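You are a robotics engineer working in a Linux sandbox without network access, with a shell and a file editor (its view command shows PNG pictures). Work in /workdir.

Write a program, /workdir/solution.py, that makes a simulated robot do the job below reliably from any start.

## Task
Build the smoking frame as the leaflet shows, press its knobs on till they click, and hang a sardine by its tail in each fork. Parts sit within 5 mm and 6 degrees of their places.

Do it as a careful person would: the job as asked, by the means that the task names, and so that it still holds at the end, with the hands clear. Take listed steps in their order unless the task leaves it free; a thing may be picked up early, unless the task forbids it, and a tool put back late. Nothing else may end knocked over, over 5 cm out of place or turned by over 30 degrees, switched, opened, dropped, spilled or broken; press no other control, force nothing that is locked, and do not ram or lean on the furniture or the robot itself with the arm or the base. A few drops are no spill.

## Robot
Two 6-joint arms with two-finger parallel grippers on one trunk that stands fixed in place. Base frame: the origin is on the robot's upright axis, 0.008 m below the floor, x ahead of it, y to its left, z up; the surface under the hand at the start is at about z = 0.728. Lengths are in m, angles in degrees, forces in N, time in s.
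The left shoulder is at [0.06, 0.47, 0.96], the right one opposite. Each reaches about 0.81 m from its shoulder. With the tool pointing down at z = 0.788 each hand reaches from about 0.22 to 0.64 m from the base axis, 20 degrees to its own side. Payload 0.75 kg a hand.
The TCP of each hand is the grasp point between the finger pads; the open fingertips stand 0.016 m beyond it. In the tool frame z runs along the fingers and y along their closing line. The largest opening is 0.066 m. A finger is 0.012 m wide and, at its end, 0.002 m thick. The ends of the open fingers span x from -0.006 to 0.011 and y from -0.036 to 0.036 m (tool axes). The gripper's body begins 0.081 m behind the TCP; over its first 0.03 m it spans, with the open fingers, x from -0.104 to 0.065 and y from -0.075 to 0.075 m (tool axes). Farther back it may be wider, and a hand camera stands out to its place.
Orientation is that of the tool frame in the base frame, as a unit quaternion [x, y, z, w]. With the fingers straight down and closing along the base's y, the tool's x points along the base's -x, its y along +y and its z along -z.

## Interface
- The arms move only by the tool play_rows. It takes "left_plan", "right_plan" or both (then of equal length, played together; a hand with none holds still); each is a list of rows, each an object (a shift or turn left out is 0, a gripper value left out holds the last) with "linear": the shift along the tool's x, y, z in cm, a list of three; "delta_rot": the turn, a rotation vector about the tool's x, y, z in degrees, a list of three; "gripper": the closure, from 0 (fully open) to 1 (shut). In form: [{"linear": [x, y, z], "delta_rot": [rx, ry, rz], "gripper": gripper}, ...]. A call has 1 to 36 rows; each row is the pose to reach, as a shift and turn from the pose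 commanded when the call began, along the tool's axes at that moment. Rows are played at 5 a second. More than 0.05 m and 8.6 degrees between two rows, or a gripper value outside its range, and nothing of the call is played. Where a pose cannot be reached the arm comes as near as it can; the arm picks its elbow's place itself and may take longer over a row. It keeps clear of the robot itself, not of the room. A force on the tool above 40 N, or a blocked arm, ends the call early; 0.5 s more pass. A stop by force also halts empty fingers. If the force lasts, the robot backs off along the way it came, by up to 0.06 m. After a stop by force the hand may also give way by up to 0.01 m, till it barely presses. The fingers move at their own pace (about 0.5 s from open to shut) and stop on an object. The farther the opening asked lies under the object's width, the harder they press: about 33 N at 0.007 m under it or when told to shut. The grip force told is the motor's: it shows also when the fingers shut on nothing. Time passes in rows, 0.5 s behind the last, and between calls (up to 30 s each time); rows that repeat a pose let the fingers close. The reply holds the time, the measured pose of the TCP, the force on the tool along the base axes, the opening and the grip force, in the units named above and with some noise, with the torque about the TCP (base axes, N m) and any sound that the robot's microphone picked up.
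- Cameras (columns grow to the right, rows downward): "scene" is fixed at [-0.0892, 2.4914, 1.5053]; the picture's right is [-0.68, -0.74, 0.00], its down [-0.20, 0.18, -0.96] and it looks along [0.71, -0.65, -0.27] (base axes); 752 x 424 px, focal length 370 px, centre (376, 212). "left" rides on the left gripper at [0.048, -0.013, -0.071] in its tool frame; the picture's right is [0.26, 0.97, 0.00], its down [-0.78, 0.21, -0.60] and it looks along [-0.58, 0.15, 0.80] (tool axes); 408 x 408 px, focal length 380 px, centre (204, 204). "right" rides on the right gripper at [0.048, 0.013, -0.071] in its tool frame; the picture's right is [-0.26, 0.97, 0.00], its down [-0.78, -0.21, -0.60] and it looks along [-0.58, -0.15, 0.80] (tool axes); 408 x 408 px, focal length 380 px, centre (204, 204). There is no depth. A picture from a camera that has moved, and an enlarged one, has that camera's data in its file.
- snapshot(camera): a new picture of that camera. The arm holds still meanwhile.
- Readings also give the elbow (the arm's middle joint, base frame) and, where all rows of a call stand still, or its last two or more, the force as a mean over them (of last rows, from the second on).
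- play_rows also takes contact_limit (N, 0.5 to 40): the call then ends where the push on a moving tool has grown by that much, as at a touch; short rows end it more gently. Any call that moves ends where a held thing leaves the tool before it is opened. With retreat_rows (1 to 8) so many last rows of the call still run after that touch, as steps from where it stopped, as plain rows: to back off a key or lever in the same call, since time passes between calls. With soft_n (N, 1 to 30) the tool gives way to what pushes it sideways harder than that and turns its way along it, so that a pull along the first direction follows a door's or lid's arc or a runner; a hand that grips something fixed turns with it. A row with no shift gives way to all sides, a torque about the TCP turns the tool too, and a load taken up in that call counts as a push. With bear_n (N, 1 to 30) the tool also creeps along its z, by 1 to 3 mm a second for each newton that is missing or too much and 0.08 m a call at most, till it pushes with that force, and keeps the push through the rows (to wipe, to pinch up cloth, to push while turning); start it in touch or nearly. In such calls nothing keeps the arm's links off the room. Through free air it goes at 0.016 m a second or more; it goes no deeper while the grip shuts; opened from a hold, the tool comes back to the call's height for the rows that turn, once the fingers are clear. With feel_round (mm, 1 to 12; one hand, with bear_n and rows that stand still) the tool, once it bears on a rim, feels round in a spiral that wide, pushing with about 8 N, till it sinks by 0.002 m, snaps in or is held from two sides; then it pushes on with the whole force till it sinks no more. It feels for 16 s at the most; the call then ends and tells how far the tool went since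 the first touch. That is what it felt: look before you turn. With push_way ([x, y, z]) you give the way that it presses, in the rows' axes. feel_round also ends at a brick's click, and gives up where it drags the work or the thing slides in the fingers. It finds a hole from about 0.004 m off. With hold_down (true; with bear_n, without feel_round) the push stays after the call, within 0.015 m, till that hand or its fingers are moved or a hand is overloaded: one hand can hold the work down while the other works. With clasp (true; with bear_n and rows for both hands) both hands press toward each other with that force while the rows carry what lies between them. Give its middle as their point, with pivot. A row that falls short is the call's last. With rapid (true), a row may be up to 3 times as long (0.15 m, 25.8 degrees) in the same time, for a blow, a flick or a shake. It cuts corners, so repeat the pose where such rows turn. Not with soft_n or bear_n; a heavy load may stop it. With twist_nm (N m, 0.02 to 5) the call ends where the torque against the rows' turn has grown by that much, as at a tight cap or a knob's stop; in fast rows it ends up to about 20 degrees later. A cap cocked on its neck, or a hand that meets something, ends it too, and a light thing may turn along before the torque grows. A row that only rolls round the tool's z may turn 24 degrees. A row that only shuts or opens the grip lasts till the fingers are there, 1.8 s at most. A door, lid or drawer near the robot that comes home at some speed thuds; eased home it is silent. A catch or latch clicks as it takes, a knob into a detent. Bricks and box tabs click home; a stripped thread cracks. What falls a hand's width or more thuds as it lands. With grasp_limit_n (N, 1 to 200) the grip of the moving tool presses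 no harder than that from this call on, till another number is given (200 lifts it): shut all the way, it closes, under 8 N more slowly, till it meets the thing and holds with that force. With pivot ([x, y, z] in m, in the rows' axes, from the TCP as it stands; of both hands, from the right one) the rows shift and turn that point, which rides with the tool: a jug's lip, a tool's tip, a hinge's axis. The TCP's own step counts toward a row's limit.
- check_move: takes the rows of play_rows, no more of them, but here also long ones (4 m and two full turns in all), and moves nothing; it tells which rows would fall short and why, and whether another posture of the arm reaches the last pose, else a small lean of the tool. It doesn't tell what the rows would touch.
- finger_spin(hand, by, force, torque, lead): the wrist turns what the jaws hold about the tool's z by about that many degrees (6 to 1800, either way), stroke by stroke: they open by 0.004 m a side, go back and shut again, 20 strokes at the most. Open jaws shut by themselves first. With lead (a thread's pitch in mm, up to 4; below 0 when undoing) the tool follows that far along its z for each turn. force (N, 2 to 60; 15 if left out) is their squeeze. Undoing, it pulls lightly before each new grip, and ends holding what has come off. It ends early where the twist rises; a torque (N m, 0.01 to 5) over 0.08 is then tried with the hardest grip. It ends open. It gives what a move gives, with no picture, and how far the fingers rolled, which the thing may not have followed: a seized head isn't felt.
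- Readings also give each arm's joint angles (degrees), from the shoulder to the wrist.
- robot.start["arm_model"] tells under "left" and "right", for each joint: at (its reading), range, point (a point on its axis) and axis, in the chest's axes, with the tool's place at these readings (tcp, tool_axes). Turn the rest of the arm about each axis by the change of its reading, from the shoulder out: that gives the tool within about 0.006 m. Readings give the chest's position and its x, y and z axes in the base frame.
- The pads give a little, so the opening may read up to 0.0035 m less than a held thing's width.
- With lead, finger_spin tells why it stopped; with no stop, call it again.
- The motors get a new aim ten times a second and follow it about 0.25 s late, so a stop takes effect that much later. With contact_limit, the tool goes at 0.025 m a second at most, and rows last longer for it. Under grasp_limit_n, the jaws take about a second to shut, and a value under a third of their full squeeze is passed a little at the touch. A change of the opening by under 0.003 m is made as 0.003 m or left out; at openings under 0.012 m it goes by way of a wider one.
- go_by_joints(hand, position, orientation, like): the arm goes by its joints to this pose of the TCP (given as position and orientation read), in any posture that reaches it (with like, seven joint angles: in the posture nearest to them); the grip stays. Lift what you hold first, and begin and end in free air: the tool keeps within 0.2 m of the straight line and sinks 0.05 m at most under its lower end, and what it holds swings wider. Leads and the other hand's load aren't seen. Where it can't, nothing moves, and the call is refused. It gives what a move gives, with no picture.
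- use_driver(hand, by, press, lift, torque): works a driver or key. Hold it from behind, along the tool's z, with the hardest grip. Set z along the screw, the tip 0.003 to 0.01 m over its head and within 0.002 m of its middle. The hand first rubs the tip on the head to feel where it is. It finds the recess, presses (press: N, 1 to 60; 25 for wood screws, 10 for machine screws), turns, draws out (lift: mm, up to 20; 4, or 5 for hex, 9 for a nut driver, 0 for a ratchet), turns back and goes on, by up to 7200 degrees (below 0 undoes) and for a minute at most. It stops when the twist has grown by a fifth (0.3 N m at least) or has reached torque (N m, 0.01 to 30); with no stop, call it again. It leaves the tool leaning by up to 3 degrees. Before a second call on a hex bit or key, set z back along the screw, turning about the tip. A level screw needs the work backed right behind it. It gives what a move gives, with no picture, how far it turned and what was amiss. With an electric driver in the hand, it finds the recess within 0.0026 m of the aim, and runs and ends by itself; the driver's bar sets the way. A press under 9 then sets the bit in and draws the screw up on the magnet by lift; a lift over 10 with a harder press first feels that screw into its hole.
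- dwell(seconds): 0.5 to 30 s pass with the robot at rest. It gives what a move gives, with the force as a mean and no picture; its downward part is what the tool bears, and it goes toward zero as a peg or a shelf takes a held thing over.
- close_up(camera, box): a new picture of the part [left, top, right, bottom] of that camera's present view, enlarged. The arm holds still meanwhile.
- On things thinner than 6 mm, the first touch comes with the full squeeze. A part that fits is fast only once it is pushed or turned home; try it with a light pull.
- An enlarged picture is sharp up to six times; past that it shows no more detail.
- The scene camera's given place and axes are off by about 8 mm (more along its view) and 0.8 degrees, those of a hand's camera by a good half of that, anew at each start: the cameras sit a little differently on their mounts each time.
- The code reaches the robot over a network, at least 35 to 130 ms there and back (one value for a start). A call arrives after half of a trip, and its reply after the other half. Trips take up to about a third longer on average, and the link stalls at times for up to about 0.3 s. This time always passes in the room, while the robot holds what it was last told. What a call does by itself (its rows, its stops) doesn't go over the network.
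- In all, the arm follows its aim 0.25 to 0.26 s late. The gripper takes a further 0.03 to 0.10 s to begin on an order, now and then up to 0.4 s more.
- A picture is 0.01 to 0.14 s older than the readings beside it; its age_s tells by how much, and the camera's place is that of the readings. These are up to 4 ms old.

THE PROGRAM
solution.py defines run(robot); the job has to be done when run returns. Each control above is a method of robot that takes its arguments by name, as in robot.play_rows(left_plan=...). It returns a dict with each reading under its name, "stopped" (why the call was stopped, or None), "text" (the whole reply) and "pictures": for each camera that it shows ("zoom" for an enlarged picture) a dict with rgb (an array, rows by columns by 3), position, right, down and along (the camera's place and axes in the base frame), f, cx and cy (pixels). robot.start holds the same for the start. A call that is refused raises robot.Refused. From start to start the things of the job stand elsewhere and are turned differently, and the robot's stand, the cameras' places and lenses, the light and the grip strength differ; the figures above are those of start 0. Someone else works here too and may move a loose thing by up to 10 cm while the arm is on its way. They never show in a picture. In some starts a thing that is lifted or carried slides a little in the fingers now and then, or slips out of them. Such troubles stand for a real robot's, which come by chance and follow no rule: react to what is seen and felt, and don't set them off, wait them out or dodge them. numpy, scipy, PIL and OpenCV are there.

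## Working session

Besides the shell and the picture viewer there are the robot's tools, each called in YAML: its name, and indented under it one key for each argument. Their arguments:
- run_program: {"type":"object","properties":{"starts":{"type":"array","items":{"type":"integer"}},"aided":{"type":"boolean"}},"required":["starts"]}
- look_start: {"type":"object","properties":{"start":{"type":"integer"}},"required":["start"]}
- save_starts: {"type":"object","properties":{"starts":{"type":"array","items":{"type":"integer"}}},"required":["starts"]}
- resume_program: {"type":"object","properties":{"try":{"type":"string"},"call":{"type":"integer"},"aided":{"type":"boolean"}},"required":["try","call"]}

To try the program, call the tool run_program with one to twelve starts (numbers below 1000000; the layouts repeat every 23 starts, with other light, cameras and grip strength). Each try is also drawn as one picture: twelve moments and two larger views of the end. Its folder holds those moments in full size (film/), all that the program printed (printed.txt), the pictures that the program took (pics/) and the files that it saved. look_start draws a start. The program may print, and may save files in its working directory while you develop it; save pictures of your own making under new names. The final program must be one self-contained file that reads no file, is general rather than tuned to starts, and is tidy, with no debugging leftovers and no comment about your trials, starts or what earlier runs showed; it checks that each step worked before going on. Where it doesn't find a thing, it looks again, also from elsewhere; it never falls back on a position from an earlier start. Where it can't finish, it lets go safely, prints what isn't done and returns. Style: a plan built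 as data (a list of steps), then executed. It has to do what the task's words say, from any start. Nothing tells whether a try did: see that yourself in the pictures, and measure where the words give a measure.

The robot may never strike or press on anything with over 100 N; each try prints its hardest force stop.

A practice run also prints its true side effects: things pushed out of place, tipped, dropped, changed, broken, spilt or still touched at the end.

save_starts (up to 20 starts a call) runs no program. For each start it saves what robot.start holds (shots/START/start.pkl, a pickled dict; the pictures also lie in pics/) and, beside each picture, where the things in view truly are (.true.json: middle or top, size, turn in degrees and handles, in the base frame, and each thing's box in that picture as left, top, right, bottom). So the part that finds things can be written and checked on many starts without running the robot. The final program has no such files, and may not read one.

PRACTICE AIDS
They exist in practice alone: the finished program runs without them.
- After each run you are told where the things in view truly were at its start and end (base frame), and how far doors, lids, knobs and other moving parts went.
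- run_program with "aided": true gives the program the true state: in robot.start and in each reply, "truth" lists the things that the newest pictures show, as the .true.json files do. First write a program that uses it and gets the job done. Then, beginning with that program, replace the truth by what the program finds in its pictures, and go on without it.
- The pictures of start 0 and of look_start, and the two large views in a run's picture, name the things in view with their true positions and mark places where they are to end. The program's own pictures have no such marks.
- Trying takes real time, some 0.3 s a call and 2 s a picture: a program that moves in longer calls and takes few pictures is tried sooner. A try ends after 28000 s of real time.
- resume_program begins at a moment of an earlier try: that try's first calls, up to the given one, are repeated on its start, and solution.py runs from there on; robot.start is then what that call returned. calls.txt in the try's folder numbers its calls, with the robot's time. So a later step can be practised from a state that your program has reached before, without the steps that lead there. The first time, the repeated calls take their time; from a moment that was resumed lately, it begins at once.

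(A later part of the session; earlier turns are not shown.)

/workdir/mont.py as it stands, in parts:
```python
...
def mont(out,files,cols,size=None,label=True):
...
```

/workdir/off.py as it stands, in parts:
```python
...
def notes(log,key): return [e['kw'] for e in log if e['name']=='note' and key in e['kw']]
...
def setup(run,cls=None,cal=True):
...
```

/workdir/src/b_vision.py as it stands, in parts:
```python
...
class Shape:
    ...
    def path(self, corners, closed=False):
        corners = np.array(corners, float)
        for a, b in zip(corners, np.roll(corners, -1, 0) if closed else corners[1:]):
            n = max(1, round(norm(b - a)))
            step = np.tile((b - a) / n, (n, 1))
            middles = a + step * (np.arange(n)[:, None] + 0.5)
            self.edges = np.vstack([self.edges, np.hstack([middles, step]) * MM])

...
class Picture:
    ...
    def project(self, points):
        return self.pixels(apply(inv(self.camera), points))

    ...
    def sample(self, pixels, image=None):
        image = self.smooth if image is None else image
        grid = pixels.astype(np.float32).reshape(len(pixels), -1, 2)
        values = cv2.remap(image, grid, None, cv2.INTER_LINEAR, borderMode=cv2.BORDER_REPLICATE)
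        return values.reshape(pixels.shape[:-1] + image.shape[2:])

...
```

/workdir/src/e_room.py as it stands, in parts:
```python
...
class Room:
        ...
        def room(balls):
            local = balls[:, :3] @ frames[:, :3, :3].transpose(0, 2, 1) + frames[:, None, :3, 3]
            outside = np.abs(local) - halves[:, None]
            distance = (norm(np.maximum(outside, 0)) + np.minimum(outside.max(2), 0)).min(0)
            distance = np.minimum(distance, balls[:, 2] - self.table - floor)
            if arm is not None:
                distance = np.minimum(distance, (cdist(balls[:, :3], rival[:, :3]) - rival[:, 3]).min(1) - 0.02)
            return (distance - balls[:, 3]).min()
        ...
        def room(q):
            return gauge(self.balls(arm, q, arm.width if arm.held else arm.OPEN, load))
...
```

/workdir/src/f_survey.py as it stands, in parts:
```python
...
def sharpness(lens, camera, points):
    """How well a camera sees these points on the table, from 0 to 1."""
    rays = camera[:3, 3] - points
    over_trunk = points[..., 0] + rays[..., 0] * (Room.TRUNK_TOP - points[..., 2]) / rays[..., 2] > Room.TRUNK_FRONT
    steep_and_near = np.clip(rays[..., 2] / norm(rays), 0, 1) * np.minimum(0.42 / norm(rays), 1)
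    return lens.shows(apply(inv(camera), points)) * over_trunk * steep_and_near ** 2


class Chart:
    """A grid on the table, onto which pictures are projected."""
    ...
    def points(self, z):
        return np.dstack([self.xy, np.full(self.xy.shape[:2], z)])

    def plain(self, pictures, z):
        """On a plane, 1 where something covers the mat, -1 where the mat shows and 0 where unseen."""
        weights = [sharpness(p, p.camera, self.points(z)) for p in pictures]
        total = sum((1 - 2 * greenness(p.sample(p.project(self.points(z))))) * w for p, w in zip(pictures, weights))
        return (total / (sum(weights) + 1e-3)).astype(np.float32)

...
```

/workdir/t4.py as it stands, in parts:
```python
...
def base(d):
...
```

```bash
cd /workdir && cat src/g_eyes.py src/h_steps.py
```

```text
class Eyes(Lookout):
    """Close looks at things that are known roughly."""

    def screens(self, arm, without=()):
        """The shapes, with their poses, that may hide something from this arm's camera."""
        other = self.room.other(arm)
        fingers = [(FINGERS[side], other.tool @ pose((0, side * other.width / 2, 0))) for side in FINGERS]
        things = [(t.kind.shape, t.pose) for t in self.room.things if t not in without and t.kind.shape.solids]
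        return [(HAND, other.tool)] + fingers + things

    def stands(self, arm, subjects, spots, rises, count):
        """One or two postures from which the camera sees the spots, and from ways well apart."""
        middles = np.array([spot.mean(0) for spot in spots])
        probes = np.vstack([m + unit(spot - m) * 8 * MM for m, spot in zip(middles, spots)])
        target, other = middles.mean(0), self.room.other(arm)
        far = max(0.55, norm(target - arm.kin.shoulder) - 0.3)
        postures = [arm.q] * int(arm.steady(arm.q)) + self.viewpoints(arm, target, (0.2, far), max(rises), min(rises), 120)
        links = self.room.balls(other, other.q, other.width)[len(Room.GRIPPER):]
        screens, merits, ways = self.screens(arm, subjects), [], []
        for q in postures:
            camera = arm.kin.forward(q) @ arm.mount()
            eye = camera[:3, 3]
            hidden = np.any([shape.hides(apply(inv(T), eye), apply(inv(T), probes), 2 * MM) for shape, T in screens], 0)
            ray = np.linspace(eye, target, 20)
            hidden |= (cdist(ray, links[:, :3]) < links[:, 3] + 0.01).any()
            framed = arm.lens.shows(apply(inv(camera), np.vstack(spots))).mean()
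            hidden |= ~arm.lens.shows(apply(inv(camera), probes))
            ways.append(unit(eye - target))
            astray = not min(rises) - 5 <= math.asin(ways[-1][2]) / DEG <= max(rises) + 5
            merits.append(2 * framed - 6 * hidden.mean() - 2 * norm(eye - target) - astray)
        if not postures:
            raise Trouble(f"the {arm.side} arm has nowhere to look from")
        merits, postures, ways = np.array(merits), np.array(postures), np.array(ways)
        first = merits - 0.25 * np.abs(postures - arm.q).max(1)
        if count == 1:
            return [postures[first.argmax()]]
        apart = np.sqrt(np.clip(1 - (ways @ ways.T) ** 2, 0, 0.75))
        pairs = first[:, None] + merits + 4 * apart - 0.25 * cdist(postures, postures, "chebyshev")
        return list(postures[list(np.unravel_index(pairs.argmax(), pairs.shape))])

    def photograph(self, arm, subjects, spots, rises, count=2):
        """A close picture of each spot from each of so many stands."""
        for attempt in range(3):
            pictures = []
            try:
                for q in self.stands(arm, subjects, spots, rises, count):
                    if np.abs(q - arm.q).max() > DEG:
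                        self.travel(arm, q)
                    pictures += [arm.close_up(spot) for spot in spots]
                return pictures
            except Trouble:
                if attempt == 2:
                    raise

    def measure(self, thing, pictures, frame, sigma, anchor=False):
        """Update a thing's pose from pictures or, for an anchor, the cameras' poses from the thing."""
        fit = Fit(thing.kind.shape, pictures, thing.pose, frame, sigma, self.screens(pictures[0].arm, [thing]))
        if fit.score < 0.4:
            raise Lost(thing)
        if anchor:
            fit.anchor(thing.pose)
        else:
            thing.pose = fit.pose
        return fit


# ---------------------------------------------------------------------------
# The steps of the job: where each thing goes, by which ways, and what is looked at
# ---------------------------------------------------------------------------

Way = collections.namedtuple("Way", "path cost")
SPINS = [spin(EZ, a) for a in range(0, 360, 20)]


class Step:
    """One thing brought to its place, x millimetres along the frame.

    A way's path holds the thing's poses, measured from its place: it is looked at in the first,
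    aimed finely in the last but one, and let go in the last.
    """

    kind = None
    tip = (0, 0, 0)               # the thing's point that has to meet its place
    slack = (0.8, 0.8, 1.8)       # how finely that point is aimed, mm
    twist_slack = (0.7, 0.7, 5)   # and the thing's turn, degrees
    rises = (10, 45)              # how steeply the other hand looks down on it, degrees
    ways = []

    def __init__(self, frame, x=0):
        self.frame, self.x, self.thing = frame, x, None

    def __str__(self):
        return f"the {self.kind.name} at {self.x:+.0f} mm along the frame"

    def sight_place(self, eyes, pictures):
        """Measure the things that make up the place."""
        base = self.frame.base
        eyes.measure(base, pictures, pose(self.place()[:3, 3]), (2.5, 2.5, 2, 0, 0, 0.2), anchor=True)

    def finish(self, arm):
        """What has to be done at the place before letting go."""

    def miss(self, thing):
        """How far the thing is from its place: mm along the place's axes, and degrees."""
        T = inv(self.place()) @ thing.pose
        return T[:3, 3] / MM, math.acos(min(1.0, T[2, 2])) / DEG


class StandPost(Step):
    kind = POST
    ways = [Way([offset(z=z) @ turn for z in (46, 33, 3)], 0) for turn in SPINS]

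    def mates(self):
        return [self.frame.base]

    def place(self):
        return self.frame.base.pose @ offset(self.x, SOCKET_Y, PLATE_TOP)

    def spots(self, post):
        return [self.frame.base.around(self.x, SOCKET_Y, SOCKET_TOP, 55), post.around(0, 0, COLLAR, 50)]


class LayTrough(Step):
    kind = TROUGH
    slack, twist_slack, rises = (1.2, 1.2, 2), (1.5, 1.0, 0.8), (30, 70)
    ways = [Way([offset(y=25 * np.sign(tilt), z=z) @ spin(EX, -tilt) @ offset(y=-25 * np.sign(tilt)) @ turn
                 for z in (32, 9, 1.5)], abs(tilt) / 6) for turn in SPINS[::9] for tilt in both_ways(0, 6, 12, 18, 24)]

    def mates(self):
        return [self.frame.base] + self.frame.parts(TROUGH)

    def place(self):
        return self.frame.base.pose @ offset(self.x, SEAT_Y, PLATE_TOP)

    def spots(self, trough):
        return [trough.around(x, 0, 12, 70) for x in (-60, 60)]

    def miss(self, trough):
        shift, tilt = super().miss(trough)
        return shift, max(tilt, abs(wrap(yaw_of(inv(self.place()) @ trough.pose), math.pi)) / DEG)


class LayBar(Step):
    kind = BAR
    twist_slack, rises = (1.0, 0.45, 0.3), (20, 60)
    ways = [Way([offset(z=z) for z in (40, 29, 3)], 0)]

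    def mates(self):
        return self.frame.parts(POST)

    def place(self):
        a, b = (self.frame.part(POST, x) for x in both_ways(SOCKET_X))
        a, b = (post.point(0, 0, POST_LENGTH) - EZ * (POST_LENGTH - COLLAR) * MM for post in (a, b))
        return flat_pose(*(a + b) / 2, math.atan2(*(b - a)[1::-1]))

    def spots(self, bar):
        return [post.around(0, 0, POST_LENGTH, 50) for post in self.mates()]

    def sight_place(self, eyes, pictures):
        for k, post in enumerate(self.mates()):
            eyes.measure(post, pictures, post.pose, (0.7, 0.7, 1.5, 0.8, 0.8, 0), anchor=k == 0)


class PressKnob(Step):
    kind = KNOB
    rises = (0, 30)
    ways = [Way([offset(z=z) @ turn for z in (30, 20, 8)], 0) for turn in SPINS]

    def mates(self):
        return [self.frame.part(POST, self.x), self.frame.part(BAR)]

    def place(self):
        return self.frame.part(POST, self.x).pose @ offset(z=COLLAR + BAR_HEIGHT)

    def spots(self, knob):
        return [self.frame.part(POST, self.x).around(0, 0, POST_LENGTH, 55)]

    def sight_place(self, eyes, pictures):
        post = self.frame.part(POST, self.x)
        eyes.measure(post, pictures, post.pose, (1.2, 1.2, 1.2, 0.3, 0.3, 0), anchor=True)

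    def finish(self, arm):
        rest = arm.aim
        for force in (14, 20, 26, 32, 36):
            if re.search("heard.*(snap|click)", arm.bear(-EZ * force, rest)):
                return
        raise Trouble("the knob did not click")


class HangSardine(Step):
    kind = SARDINE
    tip = (NECK, 0, 0)
    slack, twist_slack, rises = (1, 2, 1.5), (3, 3, 4), (0, 45)
    UPRIGHT = [turn @ pose(rotation=axes_zy(EY, EX)) @ offset(-NECK) for turn in SPINS[::9]]
    FROM_FRONT = [(-45, 4, 0), (-30, 4, 0), (0, 2.5, 0)]
    THROUGH_FRAME = [(70, -45, 32), (20, -45, 32), (-25, -45, 32), (-36, -25, 20), (-36, 4, 0), (-30, 4, 0), (0, 2.5, 0)]
    ways = [Way([offset(y=y, z=z) @ spin(EX, pitch) @ upright for y, z, pitch in path], cost)
            for upright, (path, cost) in itertools.product(UPRIGHT, ((FROM_FRONT, 0), (THROUGH_FRAME, 5)))]

    def mates(self):
        return [self.frame.part(BAR)]

    def place(self):
        return self.frame.part(BAR).pose @ offset(self.x, -30, 3.5)

    def spots(self, sardine):
        return [self.frame.part(BAR).around(self.x, -45, 0, 65), sardine.around(-30, 0, 0, 85)]

    def sight_place(self, eyes, pictures):
        eyes.measure(self.frame.part(BAR), pictures, self.place(), (2, 2, 1.5, 0.5, 0.2, 0.3), anchor=True)

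    def miss(self, sardine):
        return apply(inv(self.place()), sardine.point(*self.tip)) / MM * (1, 0.35, 0.7), 0


PLAN = ([(StandPost, x) for x in both_ways(SOCKET_X)]
        + [(LayTrough, x) for x in both_ways(SEAT_X)]
        + [(LayBar, 0)]
        + [(PressKnob, x) for x in both_ways(SOCKET_X)]
        + [(HangSardine, x) for x in sorted(FORKS, key=abs)])


class Frame:
    """The smoking frame, as far as it is built."""

    def __init__(self, base):
        self.base = base
        self.steps = [step(self, x) for step, x in PLAN]

    def parts(self, kind):
        return [step.thing for step in self.steps if step.kind is kind and step.thing]

    def part(self, kind, x=0):
        return next(step.thing for step in self.steps if step.kind is kind and step.x == x)
```

```bash
cd /workdir && cat src/i_plan.py src/j_work.py; cat build.sh exp/e8.py
```

```text
# ---------------------------------------------------------------------------
# Choosing the arm, the grip and the way for a step
# ---------------------------------------------------------------------------

Option = collections.namedtuple("Option", "cost postures way")
Choice = collections.namedtuple("Choice", "cost arm thing grip pick put")
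BACK_OFF = offset(z=-60)


class Planner:
    def __init__(self, room):
        self.room = room

    @staticmethod
    def strain(arm, q):
        """How ill a posture suits fine work."""
        return ((20 * DEG / q[4]) ** 6 + (25 * DEG / (q[2] - arm.kin.crank)) ** 3
                + (8 * DEG / arm.kin.slack(q)) ** 2 + 2 * (not arm.steady(q)))

    def rate(self, arm, tools, opening, gauge, way=None):
        """The best postures that take the tool through these poses, or None."""
        options = []
        for q in arm.kin.solutions(tools[0]):
            run = [q]
            for T in tools[1:]:
                q = arm.kin.nearest(T, q)
                if q is None or np.abs(q - run[-1]).max() > 50 * DEG or q[4] * run[0][4] < 0:
                    break
                run.append(q)
            else:
                options.append(Option(max(self.strain(arm, q) for q in run) + 0.1 * (q[3] ** 2 + q[5] ** 2), run, way))
        best = min(options, key=lambda option: option.cost, default=None)
        if best is None or best.cost > 15:
            return None
        balls = np.vstack([self.room.balls(arm, q, opening) for q in best.postures])
        for swelling, cost in ((1.9, 0), (1.5, 1), (1.2, 3)):
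            if gauge(balls * (1, 1, 1, swelling)) > 0:
                return best._replace(cost=best.cost + cost)
        return None

    def picks(self, arm, thing):
        """For each grip with which the arm can take the thing up, how."""
        gauge, found = self.room.gauge(without=[thing]), {}
        for k, grip in enumerate(thing.kind.grips):
            tool = thing.pose @ grip.tool
            if tool[2, 2] < -0.45:
                tools = [tool @ BACK_OFF, tool, shifted(tool, 0.025 * EZ), shifted(tool @ BACK_OFF, 0.025 * EZ)]
                option = self.rate(arm, tools, grip.opening, gauge)
                if option:
                    found[k] = option._replace(cost=option.cost + grip.cost + 6 * tool[2, 1] ** 2)
        return found

    def putting(self, arm, step):
        """A function that tells how the arm can put a thing in its place with a grip, if it can."""
        place, gauge, known = step.place(), self.room.gauge(without=[arm.held]), {}

        def best(grip, ways=step.ways):
            options = []
            for way in ways:
                tools = [place @ T @ grip.tool for T in way.path]
                key = (tools[0].round(4) + 0.0).tobytes()
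                if key not in known:
                    known[key] = self.rate(arm, tools + [tools[-1] @ BACK_OFF], grip.opening, gauge)
                if known[key]:
                    options.append(known[key]._replace(cost=known[key].cost + way.cost, way=way))
            return min(options, key=lambda option: option.cost, default=None)
        return best

    def table(self, steps, things):
        """For each step and each thing, the best choice or None."""
        choices = [[[] for _ in things] for _ in steps]
        for arm in self.room.arms:
            picks = [self.picks(arm, thing) for thing in things]
            for step, row in zip(steps, choices):
                putting = self.putting(arm, step)
                puts = {k: putting(step.kind.grips[k]) for k in set().union(*picks)}
                for thing, options, cell in zip(things, picks, row):
                    cell += [Choice(pick.cost + puts[k].cost, arm, thing, step.kind.grips[k], pick, puts[k])
                             for k, pick in options.items() if puts[k]]
        return [[min(cell, key=lambda choice: choice.cost, default=None) for cell in row] for row in choices]

    def choose(self, steps, things):
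        """The thing for the first of these steps, so that the others suit the rest, and the choice for it."""
        table = self.table(steps[:len(things)], things)
        _, order = optimize.linear_sum_assignment([[choice.cost if choice else 100 for choice in row] for row in table])
        return things[order[0]], table[0][order[0]]


# ---------------------------------------------------------------------------
# Doing the steps
# ---------------------------------------------------------------------------

class Job:
    def __init__(self, robot):
        self.eyes = Eyes(robot)
        self.room = self.eyes.room
        self.planner = Planner(self.room)
        self.frame = None

    def take(self, choice):
        """Grip a thing, after a last look at it, and lift it."""
        arm, thing, grip = choice.arm, choice.thing, choice.grip
        self.eyes.park(self.room.other(arm))
        self.eyes.travel(arm, choice.pick.postures[0])
        self.eyes.measure(thing, [arm.snapshot()], pose((thing.pose @ grip.tool)[:3, 3]), (3, 3, 0.7, 0, 0, 1.5))
        tool = thing.pose @ grip.tool
        arm.line(tool @ offset(z=-20), grip=grip.opening)
        arm.settle(tool @ offset(z=-20), frame=tool[:3, :3])
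        arm.line(tool, step=0.005)
        arm.settle(tool, (1.5, 1, 1), (1.5, 1.5, 1.5), frame=tool[:3, :3], tries=2)
        arm.shut(thing.kind.squeeze)
        if not -5 * MM < arm.width - grip.width < 3 * MM:
            arm.open(grip.opening)
            arm.line(tool @ BACK_OFF)
            raise Lost(thing)
        arm.held, thing.grip = thing, grip
        arm.line(shifted(tool, 0.025 * EZ), shifted(tool @ BACK_OFF, 0.025 * EZ))

    def observe(self, arm, step, count):
        """Let the other hand's camera measure the held thing against its place."""
        thing = arm.held
        thing.pose = arm.tool @ inv(thing.grip.tool)
        pictures = self.eyes.photograph(self.room.other(arm), [thing] + step.mates(), step.spots(thing), step.rises, count)
        step.sight_place(self.eyes, pictures)
        self.eyes.measure(thing, pictures, arm.tool @ offset(z=10), vec(3, 1.5, 2, 1.5, 3, 1.5) * count / 2)
        thing.grip = thing.grip._replace(tool=inv(thing.pose) @ arm.tool)

    def advance(self, arm, step, way):
        """Go on to the way's end in short stages; False if something stands in the way."""
        place, grip = step.place(), arm.held.grip.tool
        hover, gate, end = (place @ T @ grip for T in way.path[-3:])
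        tip = apply(inv(grip), vec(*step.tip) * MM)
        arm.line(hover, gate, step=0.004)
        arm.settle(gate, step.slack, step.twist_slack, tip, place[:3, :3])
        stages = math.ceil(gap(gate, end)[0] / 0.011)
        for k in range(stages):
            goal = between(gate, end, (k + 1) / stages)
            arm.line(goal, step=0.0025, free=False)
            lag = (goal - arm.tool)[:3, 3] @ unit((end - gate)[:3, 3])
            print('   lag', round(lag / MM, 1), (goal - arm.tool)[:3, 3] / MM, arm.force)  # DEBUG
            if lag > 5 * MM:
                return False
        return True

    def put(self, arm, step, option):
        """Bring the held thing into its place."""
        thing, way = arm.held, option.way

        def tools():
            return [step.place() @ T @ thing.grip.tool for T in way.path]

        self.eyes.travel(arm, option.postures[0])
        arm.bound_for = option.postures
        if len(way.path) > 3:
            self.observe(arm, step, 2)
            arm.line(*tools()[:-2])
        for _ in range(5):
            self.observe(arm, step, 2)
            distance, angle = gap(arm.tool, tools()[-3])
            print('  hover off', round(distance / MM, 1), round(angle / DEG, 1))  # DEBUG
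            if distance < 8 * MM and angle < 5 * DEG:
                if self.advance(arm, step, way):
                    self.observe(arm, step, 1)
                    print('  end off', vec(*gap(arm.tool, tools()[-1])) / (MM, DEG))  # DEBUG
                    if gap(arm.tool, tools()[-1])[0] < 6 * MM:
                        return
                arm.line(tools()[-2])
            arm.line(tools()[-3])
        raise Trouble(f"{step} does not go in")

    def let_go(self, arm):
        thing = arm.held
        thing.pose = arm.tool @ inv(thing.grip.tool)
        arm.open(thing.grip.opening)
        arm.held, arm.bound_for = None, []
        arm.line(arm.tool @ BACK_OFF)

    def confirm(self, watcher, step, thing):
        """Look whether a thing that was let go sits in its place."""
        pictures = self.eyes.photograph(watcher, [thing] + step.mates(), step.spots(thing), step.rises)
        step.sight_place(self.eyes, pictures)
        self.eyes.measure(thing, pictures, pose(thing.point(*step.tip)), (2, 2, 3, 2, 2, 2))
        print('  sits', *step.miss(thing))  # DEBUG

    def do(self, step):
        steps = [step] + [s for s in self.frame.steps if s.kind is step.kind and not s.thing and s is not step]
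        thing, choice = self.planner.choose(steps, [t for t in self.room.things if t.kind is step.kind and not t.fitted])
        print(step, choice and (choice.arm.side, round(choice.cost, 1), (choice.put.postures[-2] / DEG).round()), 'call', self.eyes.robot.n)  # DEBUG
        self.take(choice)
        self.put(choice.arm, step, choice.put)
        step.finish(choice.arm)
        self.let_go(choice.arm)
        self.confirm(self.room.other(choice.arm), step, thing)
        step.thing, thing.fitted = thing, True
#!/bin/bash
cd /workdir; cat src/[a-y]_*.py exp/truthlib.py exp/dbg.py $1 exp/harness.py > solution.py; python3 -m py_compile solution.py

def run(robot):
    J=begin(robot)
    for s in J.frame.steps: J.do(s)
    for a in J.room.arms: J.eyes.park(a)
```

```bash
cd /workdir && cat exp/truthlib.py exp/dbg.py exp/harness.py ed.py off.py dev.py exp/t38.py exp/t37.py
```

```text
NAMES={'frame base':BASE,'frame post':POST,'drip trough':TROUGH,'fork bar':BAR,'lock knob':KNOB,'brined sardine':SARDINE,'bar rest':REST,'post cradle':CRADLE,'brining board':BOARD,'leaflet':LEAFLET}
def truth_thing(t,shift=0):
    k=NAMES.get(t['name'])
    if k is None: return None
    Y=flat_pose(*(vec(*t['centre'])+shift),t['yaw']*DEG)
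    if k is POST: T=Y@pose(rotation=rot(-EX*t['tilt']*DEG))@pose((0,0,-.1175))
    elif k is BAR: T=Y@pose((0,.022,-.006))
    elif k is SARDINE: T=Y
    else: T=Y@pose((0,0,-t['size'][2]/2))
    return Thing(k,T)

_measure=Eyes.measure
def measure(self,thing,pictures,frame,sigma,*a,**k):
    before=thing.pose;n=self.robot.n
    rec=dict(fit=thing.kind.name,guess=before,frame=frame,sigma=sigma,pics=[p.n for p in pictures],cams=[p.camera for p in pictures],tools={a.side:(a.tool,a.width) for a in self.arms},things=[(t.kind.name,t.pose) for t in self.room.things if t is not thing])
    try: f=_measure(self,thing,pictures,frame,sigma,*a,**k)
    except Lost: self.robot.note(pose=None,**rec);print('    LOST',thing.kind.name,n);raise
    self.robot.note(pose=f.pose,places=[s.place(f.x) for s in f.sightings],**rec)
    print('    fit',n,thing.kind.name,(f.x[:6]/np.repeat((MM,DEG),3)).round(1),np.round(f.scores,2),(f.x[6:]/DEG).round(2));return f
Eyes.measure=measure
_develop=Arm.develop
def develop(self,data):
    p=_develop(self,data);p.n=getattr(self.robot,'n',0);return p
Arm.develop=develop
_settle=Arm.settle
def settle(self,*a,**k):
    n=self.robot.n;r=_settle(self,*a,**k);print('    settle',self.robot.n-n,round(r,2));return r
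Arm.settle=settle
_shut=Arm.shut
def shut(self,*a,**k):
    _shut(self,*a,**k);print('    shut',round(self.width/MM,1))
Arm.shut=shut
_feel=Arm.feel_band
def feel_band(self,before,aims):
    self.robot.note(feel=self.side,before=before,aims=aims[-8:],motors=self.motors,band=self.band(self.motors),shift=self.band_shift.copy());_feel(self,before,aims)
Arm.feel_band=feel_band
def truth_now(robot):
    out=[]
    for e in robot.log:
        for t in ((e['reply'] or {}).get('truth') or []):
            out=[o for o in out if o['name']!=t['name'] or norm(np.subtract(o['centre'],t['centre']))>0.015]+[t]
    return out
def begin(robot):
    J=Job(robot);E=J.eyes;R=J.room;base=E.calibrate()
    robot.note(errors={a.side:a.errors for a in E.arms},base=base)
    g=Chart((0.2,base[1,3]-0.66),(0.86,base[1,3]+0.67),0.03).xy.reshape(-1,2)
    ps=E.sweep(np.column_stack([g,np.full(len(g),R.table)]),18);robot.note(sweep=[p.n for p in ps]);print('sweep',len(ps),robot.n)
    T=truth_now(robot);tb=next(t for t in T if t['name']=='frame base');sh=base[:3,3]-truth_thing(tb).pose[:3,3];print('truth shift',sh/MM)
    R.things=[t for t in(truth_thing(t,sh) for t in T) if t];R.unknown=[]
    b=next(t for t in R.things if t.kind is BASE);b.pose=base;J.frame=Frame(b)
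    if not any(t.kind is LEAFLET for t in R.things): R.things.append(Thing(LEAFLET,flat_pose(base[0,3]+.25,base[1,3]+.31,R.table,math.pi/2)))
    print(collections.Counter(t.kind.name for t in R.things))
    return J

import pickle, time, traceback
class Logger:
    def __init__(self, robot):
        self._r=robot; self.start=robot.start; self.Refused=robot.Refused; self.n=0; self.tag=None; self.imgs={}
        self.log=[dict(n=0,name='start',kw={},reply=self._strip(robot.start),tag=None)]
    def _strip(self,r):
        for c,p in r.get('pictures',{}).items(): self.imgs[(self.n,c)]=cv2.imencode('.jpg',np.ascontiguousarray(p['rgb'][...,::-1]),[cv2.IMWRITE_JPEG_QUALITY,96,cv2.IMWRITE_JPEG_SAMPLING_FACTOR,cv2.IMWRITE_JPEG_SAMPLING_FACTOR_444])[1].tobytes()
        d=dict(r); d['pictures']={c:{k:v for k,v in p.items() if k!='rgb'} for c,p in r.get('pictures',{}).items()}
        return d
    def note(self,**kw): self.log.append(dict(n=self.n,name='note',kw=kw,reply=None,tag=None))
    def __getattr__(self,name):
        f=getattr(self._r,name)
        def g(**kw):
            self.n+=1
            try: r=f(**kw)
            except self.Refused as e:
                self.log.append(dict(n=self.n,name=name,kw=kw,reply=None,refused=str(e),tag=self.tag)); raise
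            self.log.append(dict(n=self.n,name=name,kw=kw,reply=self._strip(r),tag=self.tag)); return r
        return g
    def save(self): pickle.dump(self.log,open('log.pkl','wb')); pickle.dump(self.imgs,open('imgs.pkl','wb'))
_run=run
def run(robot):
    import sys
    L=Logger(robot);out=sys.stdout;sys.stdout=open('out.txt','w',buffering=1);err=None
    np.set_printoptions(precision=4,suppress=True,linewidth=200)
    try: _run(L)
    except Exception: err=traceback.format_exc();print(err)
    finally: sys.stdout.close();sys.stdout=out;L.save()
    if err: print(err[-600:])
def sub(f,a,b,n=1):
    import glob; f=glob.glob('/workdir/src/'+f+'_*.py')[0] if len(f)==1 else f
    s=open(f).read(); assert a in s,(f,a); open(f,'w').write(s.replace(a,b,n))
def cut(f,a,b,new):
    import glob; f=glob.glob('/workdir/src/'+f+'_*.py')[0] if len(f)==1 else f
    s=open(f).read(); i=s.index(a); j=s.index(b,i) if b else len(s); open(f,'w').write(s[:i]+new+s[j:])
"""offline: loads the sources and a run"""
import glob,time
from dev import *
for f in sorted(glob.glob('/workdir/src/[a-y]_*.py')): exec(compile(open(f).read(),f,'exec'))
class Fake:
    def __init__(s,log,pics):
        s.start=dict(log[0]['reply']); s.start['pictures']={p['cam']:dict(p,rgb=rgb(p)) for p in pics if p['n']==0}
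    def note(s,**kw): pass
def notes(log,key): return [e['kw'] for e in log if e['name']=='note' and key in e['kw']]
def truths(log,upto=None):
    out=[]
    for e in log:
        if upto is not None and e['n']>upto: break
        r=e['reply']
        if r and r.get('truth'):
            t=r['truth']; t=t if isinstance(t,list) else [x for v in t.values() for x in v]
            for x in t:
                out=[o for o in out if not(o['name']==x['name'] and np.linalg.norm(np.subtract(o['centre'],x['centre']))<0.015)]+[x]
    return out
def setup(run,cls=None,cal=True):
    log,pics=load(run); L=(cls or Lookout)(Fake(log,pics))
    n=notes(log,'errors')
    if n and cal:
        for a in L.arms:
            e=n[-1]['errors'][a.side]; a.learn(e if len(e)==24 else np.r_[e[:16],e[20:]] if len(e)==28 else np.r_[e,e[14],np.zeros(8)]); a.seen_mount=a.mount()
        L.room.table=n[-1]['base'][2,3]
    out=[]
    for p in pics:
        if p['cam']=='scene': continue
        a=L.arms[p['cam']=='right']; a.read(p['read']); P=a.develop(dict(p,rgb=rgb(p))); P.n=p['n']; P.zoom=p['zoom']; P.truth=p['truth']; out.append(P)
    return L,log,out
import pickle,glob,json,os,sys
import numpy as np,cv2
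np.set_printoptions(precision=3,suppress=True,linewidth=220)
from mont import mont
def load(run):
    run=glob.glob(f'/workdir/runs/{run}*')[0] if not os.path.isdir(f'/workdir/runs/{run}') else f'/workdir/runs/{run}'
    log=pickle.load(open(run+'/log.pkl','rb'))
    last=None;pics=[];imgs=pickle.load(open(run+'/imgs.pkl','rb'))
    for e in log:
        r=e['reply']
        if r is None: continue
        if 'left_position' in r: last=e
        for c,p in r['pictures'].items():
            cam=e['kw'].get('camera',c)
            pics.append(dict(p,jpg=imgs[(e['n'],c)],cam=cam,n=e['n'],read=last['reply'],tag=last['tag'],truth=r.get('truth'),zoom=c=='zoom'))
    return log,pics
def bgr(p): return cv2.imdecode(np.frombuffer(p['jpg'],np.uint8),1)
def rgb(p): return np.ascontiguousarray(bgr(p)[...,::-1])
def campose(p):
    T=np.eye(4);R=np.column_stack([p['right'],p['down'],p['along']]);u,_,v=np.linalg.svd(R);T[:3,:3]=u@v;T[:3,3]=p['position'];return T
def proj(p,T,X):
    c=(np.asarray(X)-T[:3,3])@T[:3,:3];return c[...,:2]/c[...,2:]*p['f']+[p['cx']-0.5,p['cy']-0.5]
def draw(im,sights,x,scale=2,col=None):
    im=cv2.resize(np.ascontiguousarray(im),None,fx=scale,fy=scale,interpolation=cv2.INTER_CUBIC)
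    for s in sights:
        s.measure(x,4);sup=s.support(x)
        for a,g in zip(s.at,sup):
            u,v=np.round((a+0.5)*scale-0.5).astype(int);im[v:v+2,u:u+2]=col or ((0,255,255) if g>0.4 else (0,0,255))
    return im
import sys; sys.path.insert(0,'/workdir')
from off import *
exec(open('exp/truthlib.py').read())
L,log,P=setup(sys.argv[1],Eyes);base=notes(log,'base')[0]['base'];n=max(notes(log,'sweep')[0]['sweep']);P=[p for p in P if 0<p.n<=n];zt=L.room.table
T=truths(log,n);sh=base[:3,3]-truth_thing(next(t for t in T if t['name']=='frame base')).pose[:3,3];T=[t for t in(truth_thing(t,sh) for t in T) if t]
P=[p for p in P if p.n in notes(log,'sweep')[0]['sweep']]
C=Chart((0.2,base[1,3]-.65),(.92,base[1,3]+.65),0.003)
for k,lifts,c in((BOARD,[0],2),(BAR,[14],1),(TROUGH,[0],2),(POST,[10],2),(SARDINE,[10,2],6),(KNOB,[0],2)):
  for l in lifts:
    t0=time.time();M=C.matches(P,k,pose((0,0,zt+l*MM))@k.rests[0],c+4)
    def err(X): 
        t=min([t for t in T if t.kind is k],key=lambda t:norm(t.middle-Thing(k,X).middle));a=2 if k is POST else 0
        return f"{norm(t.middle-Thing(k,X).middle)/MM:.0f}mm/{math.acos(np.clip(t.pose[:3,a]@X[:3,a],-1,1))/DEG:.0f}"
    print(k.name,l,f'{time.time()-t0:.1f}s',[f'{s:.2f} {err(X)}' for s,X in M])
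import sys; sys.path.insert(0,'/workdir')
from off import *
L,log,P=setup(sys.argv[1]);base=notes(log,'base')[0]['base'];n=max(notes(log,'sweep')[0]['sweep']);P=[p for p in P if 0<p.n<=n];zt=L.room.table
C=Chart((0.15,base[1,3]-.8),(1.05,base[1,3]+.8),0.002);t0=time.time()
E=C.edges(P,zt+.02);print(time.time()-t0);t0=time.time();E=C.edges(P,zt+.02);print(time.time()-t0)
col=np.dstack([C.blend(P,zt+.01,lambda c:c[...,k])[0] for k in(2,1,0)]);w=C.blend(P,zt+.01,greenness)[1]
f=lambda a:np.ascontiguousarray(a[::-1,::-1].clip(0,255).astype(np.uint8))
mont('my/a.png',[f(col),f(np.dstack([E.max(0)*300]*3)),f(np.dstack([w*40]*3)),f(np.dstack([C.blend(P,zt+.01,greenness)[0]*255]*3))],2,700)
```

```bash
cd /workdir && ls runs runs/021* runs/018 | head -80; cat exp/calls.py exp/tr.py mont.py exp/t31.py exp/t32.py
```

```text
runs:
002_start1
004_start8
005_start1
005_start8
006_start1
006_start8
007_start8
008_start1
009_start1
009_start34
013_start8
014_start1
014_start7
014_start8
015_start8
016_start8
017_start1
018_start1
019_start1
020_start1
021_start1
021_start2

runs/021_start1:
calls.txt
film
film.png
imgs.pkl
log.pkl
out.txt
pics
printed.txt
solution.py

runs/021_start2:
calls.txt
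film
film.png
imgs.pkl
log.pkl
out.txt
pics
printed.txt
solution.py
import sys; sys.path.insert(0,'/workdir')
from dev import *
log,_=load(sys.argv[1]);a,b=int(sys.argv[2]),int(sys.argv[3])
import re
KN=re.compile(r'^(time_s|(left|right)[_ ](position|orientation|wrist_force|mean force|ft_torque|width|grip_force|joint angles|elbow|joints allow)|chest|head)')
for e in log:
    if a<=e['n']<=b and e['name']!='note':
        r=e['reply'];kw=e['kw'];s=kw.get('hand') or kw.get('camera') or ('left' if 'left_plan' in kw else 'right')
        if r is None: print(e['n'],e['name'],s,'REFUSED',e['refused']);continue
        if s+'_position' not in r: print(e['n'],e['name'],s);continue
        print(e['n'],e['name'][:4],s[0],len(kw.get(s+'_plan',[])),r['time_s'],r[s+'_position'],np.delete(r[s+'_joint angles'],2).tolist(),r[s+'_wrist_force'],r[s+'_width'],np.delete(np.round(kw['like']),2).tolist() if 'like' in kw else '',[l for l in r['text'].split('\n') if not KN.match(l)] or '')
"""where the truth of things changed"""
import sys; sys.path.insert(0,'/workdir')
from dev import *
log,_=load(sys.argv[1]);name=sys.argv[2];a,b=(int(sys.argv[3]),int(sys.argv[4])) if len(sys.argv)>3 else (0,1e9);seen=[]
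for e in log:
    for t in ((e['reply'] or {}).get('truth') or []):
        k=(tuple(t['centre']),t['yaw'],t['tilt'])
        if name in t['name'] and k not in seen:
            seen.append(k)
            if a<=e['n']<=b: print(e['n'],e['name'][:5],t['name'],*k)
import sys,cv2,numpy as np,os
def mont(out,files,cols,size=None,label=True):
    ims=[cv2.imread(f) if isinstance(f,str) else f for f in files]
    if size: ims=[cv2.resize(i,(size,int(round(size*i.shape[0]/i.shape[1]))),interpolation=cv2.INTER_AREA if size<i.shape[1] else cv2.INTER_CUBIC) for i in ims]
    h=max(i.shape[0] for i in ims); w=max(i.shape[1] for i in ims)
    rows=(len(ims)+cols-1)//cols
    m=np.zeros((rows*h,cols*w,3),np.uint8)
    for k,i in enumerate(ims):
        i=np.ascontiguousarray(i)
        if label and isinstance(files[k],str): cv2.putText(i,os.path.basename(files[k])[:-4],(3,14),0,0.5,(0,255,255),1)
        m[k//cols*h:k//cols*h+i.shape[0],k%cols*w:k%cols*w+i.shape[1]]=i
    cv2.imwrite(out,m)
if __name__=='__main__':
    mont(sys.argv[1],sys.argv[4:],int(sys.argv[2]),int(sys.argv[3]))
import os; os.environ['OMP_NUM_THREADS']='1';os.environ['OPENBLAS_NUM_THREADS']='1'
import sys; sys.path.insert(0,'/workdir')
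from off import *
exec(open('exp/truthlib.py').read())
LAY,BS=pickle.load(open('my/lay.pkl','rb'));KN={k.name:k for k in NAMES.values()}
log,pics=load('016')
def world(s):
    L=Lookout(Fake(log,pics));B=BS[s];R=L.room;R.table=B[2,3];R.unknown=[]
    R.things=[Thing(KN[n],B@T) for n,T in LAY[s%23] if n!='leaflet']
    return L,Frame(next(t for t in R.things if t.kind is BASE)),Planner(R)
def one(s):
    L,F,P=world(s);R=L.room;out=[];t0=time.time()
    for st in F.steps:
        steps=[x for x in F.steps if x.kind is st.kind and not x.thing];things=[t for t in R.things if t.kind is st.kind and not t.fitted]
        th,c=P.choose(steps,things)
        if c: out.append(f'{c.arm.side[0]}{c.cost:<2.0f}')
        else:
            pk=any(P.picks(a,th) for a in R.arms);pt=any(f(g) for f in[P.putting(a,st) for a in R.arms] for g in st.kind.grips)
            out.append('REL' if pk and pt else 'PUT' if pk else 'PIK' if pt else 'NON')
        st.thing=th;th.fitted=True;th.pose=st.place()@(st.UPRIGHT[0] if st.kind is SARDINE else np.eye(4))
    return f'{s:3d} L{s%23:<2d} {BS[s][0,3]:.2f} {BS[s][1,3]:+.2f} {yaw_of(BS[s])/DEG:4.0f} '+' '.join(out)+f' {time.time()-t0:.0f}s'
if __name__=='__main__':
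    import multiprocessing as mp
    ss=[int(a) for a in sys.argv[1:]] or sorted([s for s in BS if BS[s] is not None],key=lambda s:(s%23,s))
    with mp.Pool(2) as p:
        for r in p.imap(one,ss): print(r,flush=True)
exec(open('/workdir/exp/t31.py').read().split("if __name__")[0])
def why(P,arm,tools,opening,without):
    R=P.room
    runs=[]
    for q in arm.kin.solutions(tools[0]):
        run=[q]
        for T in tools[1:]:
            q=arm.kin.nearest(T,q)
            if q is None or np.abs(q-run[-1]).max()>50*DEG or q[4]*run[0][4]<0: break
            run.append(q)
        else: runs.append((max(P.strain(arm,q) for q in run),run))
    if not runs: return 'reach',0
    c,run=min(runs,key=lambda r:r[0])
    if c>15: return 'strain',0
    worst=(9,)
    for n,q in enumerate(run):
        b=R.balls(arm,q,opening)*(1,1,1,1.2)
        for name,bl in [('trunk',x) for x in R.TRUNK]+[(t.kind.name,x) for t in R.things if t not in without for x in t.blocks()]+[('table',block(pose((0,0,R.table)),(-2000,-2000,-100),(2000,2000,0)))]:
            o=np.abs(apply(bl[0],b[:,:3]))-bl[1];d=norm(np.maximum(o,0))+np.minimum(o.max(1),0)-b[:,3];k=d.argmin()
            if d[k]<worst[0]: worst=(d[k],name,n,tuple((R.GRIPPER[k,:4]*1000).round().astype(int).tolist()) if k<len(R.GRIPPER) else 'link')
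    return ('ok' if worst[0]>0 else str(worst[1:])),worst[0]*1000
s=int(sys.argv[1]);K=int(sys.argv[2])
L,F,P=world(s);R=L.room
for n,st in enumerate(F.steps):
    steps=[x for x in F.steps if x.kind is st.kind and not x.thing];things=[t for t in R.things if t.kind is st.kind and not t.fitted]
    if n==K:
        th,c=P.choose(steps,things);print(th.pose[:3,3],yaw_of(th.pose)/DEG)
        for a in R.arms:
            for what,T,wo in(('pick',[(g,[t@BACK_OFF,t,shifted(t,.025*EZ),shifted(t@BACK_OFF,.025*EZ)]) for g in st.kind.grips for t in[th.pose@g.tool] if t[2,2]<-.45],[th]),
                ('put',[(g,ts+[ts[-1]@BACK_OFF]) for g in (st.kind.grips if len(st.kind.grips)<200 else st.kind.grips[:42]) for w in st.ways for ts in[[st.place()@T@g.tool for T in w.path]]],[])):
                C={}
                for g,ts in T:
                    k,d=why(P,a,ts,g.opening,wo);C.setdefault(k,[]).append(d)
                print(a.side,what,{k:(len(v),round(max(v),1)) for k,v in C.items()})
        break
    th=min(things,key=lambda t:norm(t.middle-st.place()[:3,3]))
    st.thing=th;th.fitted=True;th.pose=st.place()@(st.UPRIGHT[0] if st.kind is SARDINE else np.eye(4))ls: cannot access 'runs/018': No such file or directory
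```

View /workdir/start0/pics/000_scene.png

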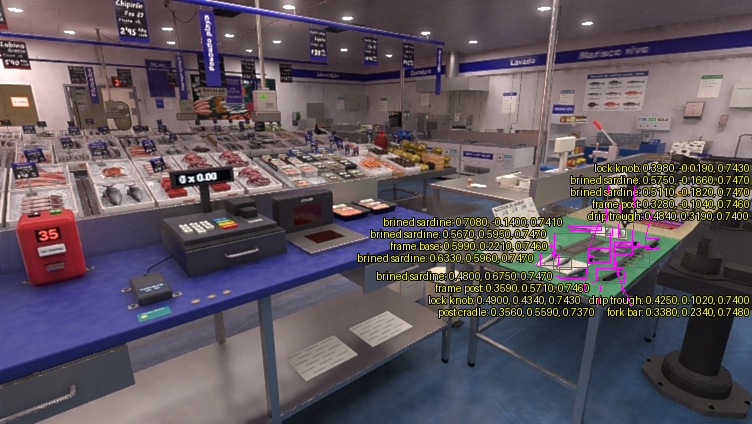

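```bash
cd /workdir && cat runs/021_start1/out.txt | tail -20; cat runs/021_start2/out.txt | tail -20; ./build.sh exp/e8.py
```

```text
    fit 255 base [ 0.6 -1.1 -1.8  0.   0.   0. ] [0.67 0.72 0.71 0.87] [ 0.03 -0.15 -0.06 -0.01]
    fit 255 trough [  0.3   0.6  -2.8  -2.5 -14.7  -1.1] [0.83 0.9  0.85 0.85] [-0.01  0.   -0.    0.01]
  hover off 15.1 13.8
Traceback (most recent call last):
  File "solution.py", line 1982, in run
    try: _run(L)
         ~~~~^^^
  File "solution.py", line 1954, in run
    for s in J.frame.steps: J.do(s)
                            ~~~~^^^
  File "solution.py", line 1892, in do
    self.put(choice.arm, step, choice.put)
    ~~~~~~~~^^^^^^^^^^^^^^^^^^^^^^^^^^^^^^
  File "solution.py", line 1870, in put
    arm.line(tools()[-3])
    ~~~~~~~~^^^^^^^^^^^^^
  File "solution.py", line 1030, in line
    raise Trouble("a straight move is out of reach")
<run_path>.Trouble: a straight move is out of reach

  sits [ 0.1269  0.443  -0.3436] 0.08970636413348554
the trough at -86 mm along the frame ('left', np.float64(4.3), array([ 36.,  62.,  50.,  22.,  41., -64.])) call 201
    fit 210 trough [-11.3  -5.    1.   -0.    0.   -1.3] [0.41] [-0.07 -0.06]
    settle 1 0.88
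    settle 0 0.28
    shut 2.0
Traceback (most recent call last):
  File "solution.py", line 1982, in run
    try: _run(L)
         ~~~~^^^
  File "solution.py", line 1954, in run
    for s in J.frame.steps: J.do(s)
                            ~~~~^^^
  File "solution.py", line 1891, in do
    self.take(choice)
    ~~~~~~~~~^^^^^^^^
  File "solution.py", line 1817, in take
    raise Lost(thing)
<run_path>.Lost: the trough is not to be seen where it was expected
```

```bash
cd /workdir && cat > exp/t37.py <<'EOF'
import sys; sys.path.insert(0,'/workdir')
from off import *
def ortho(C,P,z):
    w=[sharpness(p,p.camera,C.points(z))[...,None] for p in P]
    return (sum(p.sample(p.project(C.points(z)))*k for p,k in zip(P,w))/(sum(w)+1e-3))[...,::-1]
f=lambda a:np.ascontiguousarray(a[::-1,::-1].clip(0,255).astype(np.uint8))
if __name__=='__main__':
  out=[]
  for r in sys.argv[1:]:
    L,log,P=setup(r);base=notes(log,'base')[0]['base'];n=max(notes(log,'sweep')[0]['sweep']);P=[p for p in P if 0<p.n<=n];zt=L.room.table
    C=Chart((0.15,base[1,3]-.8),(1.05,base[1,3]+.8),0.002)
    out+=[f(ortho(C,P,zt+.005)),f(np.dstack([C.plain(P,zt+.005)*127+128]*3))]
  mont('my/a.png',out,2,700)
EOF
python3 exp/t37.py 021_start1 021_start2 && echo ok
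```

```text
ok
```

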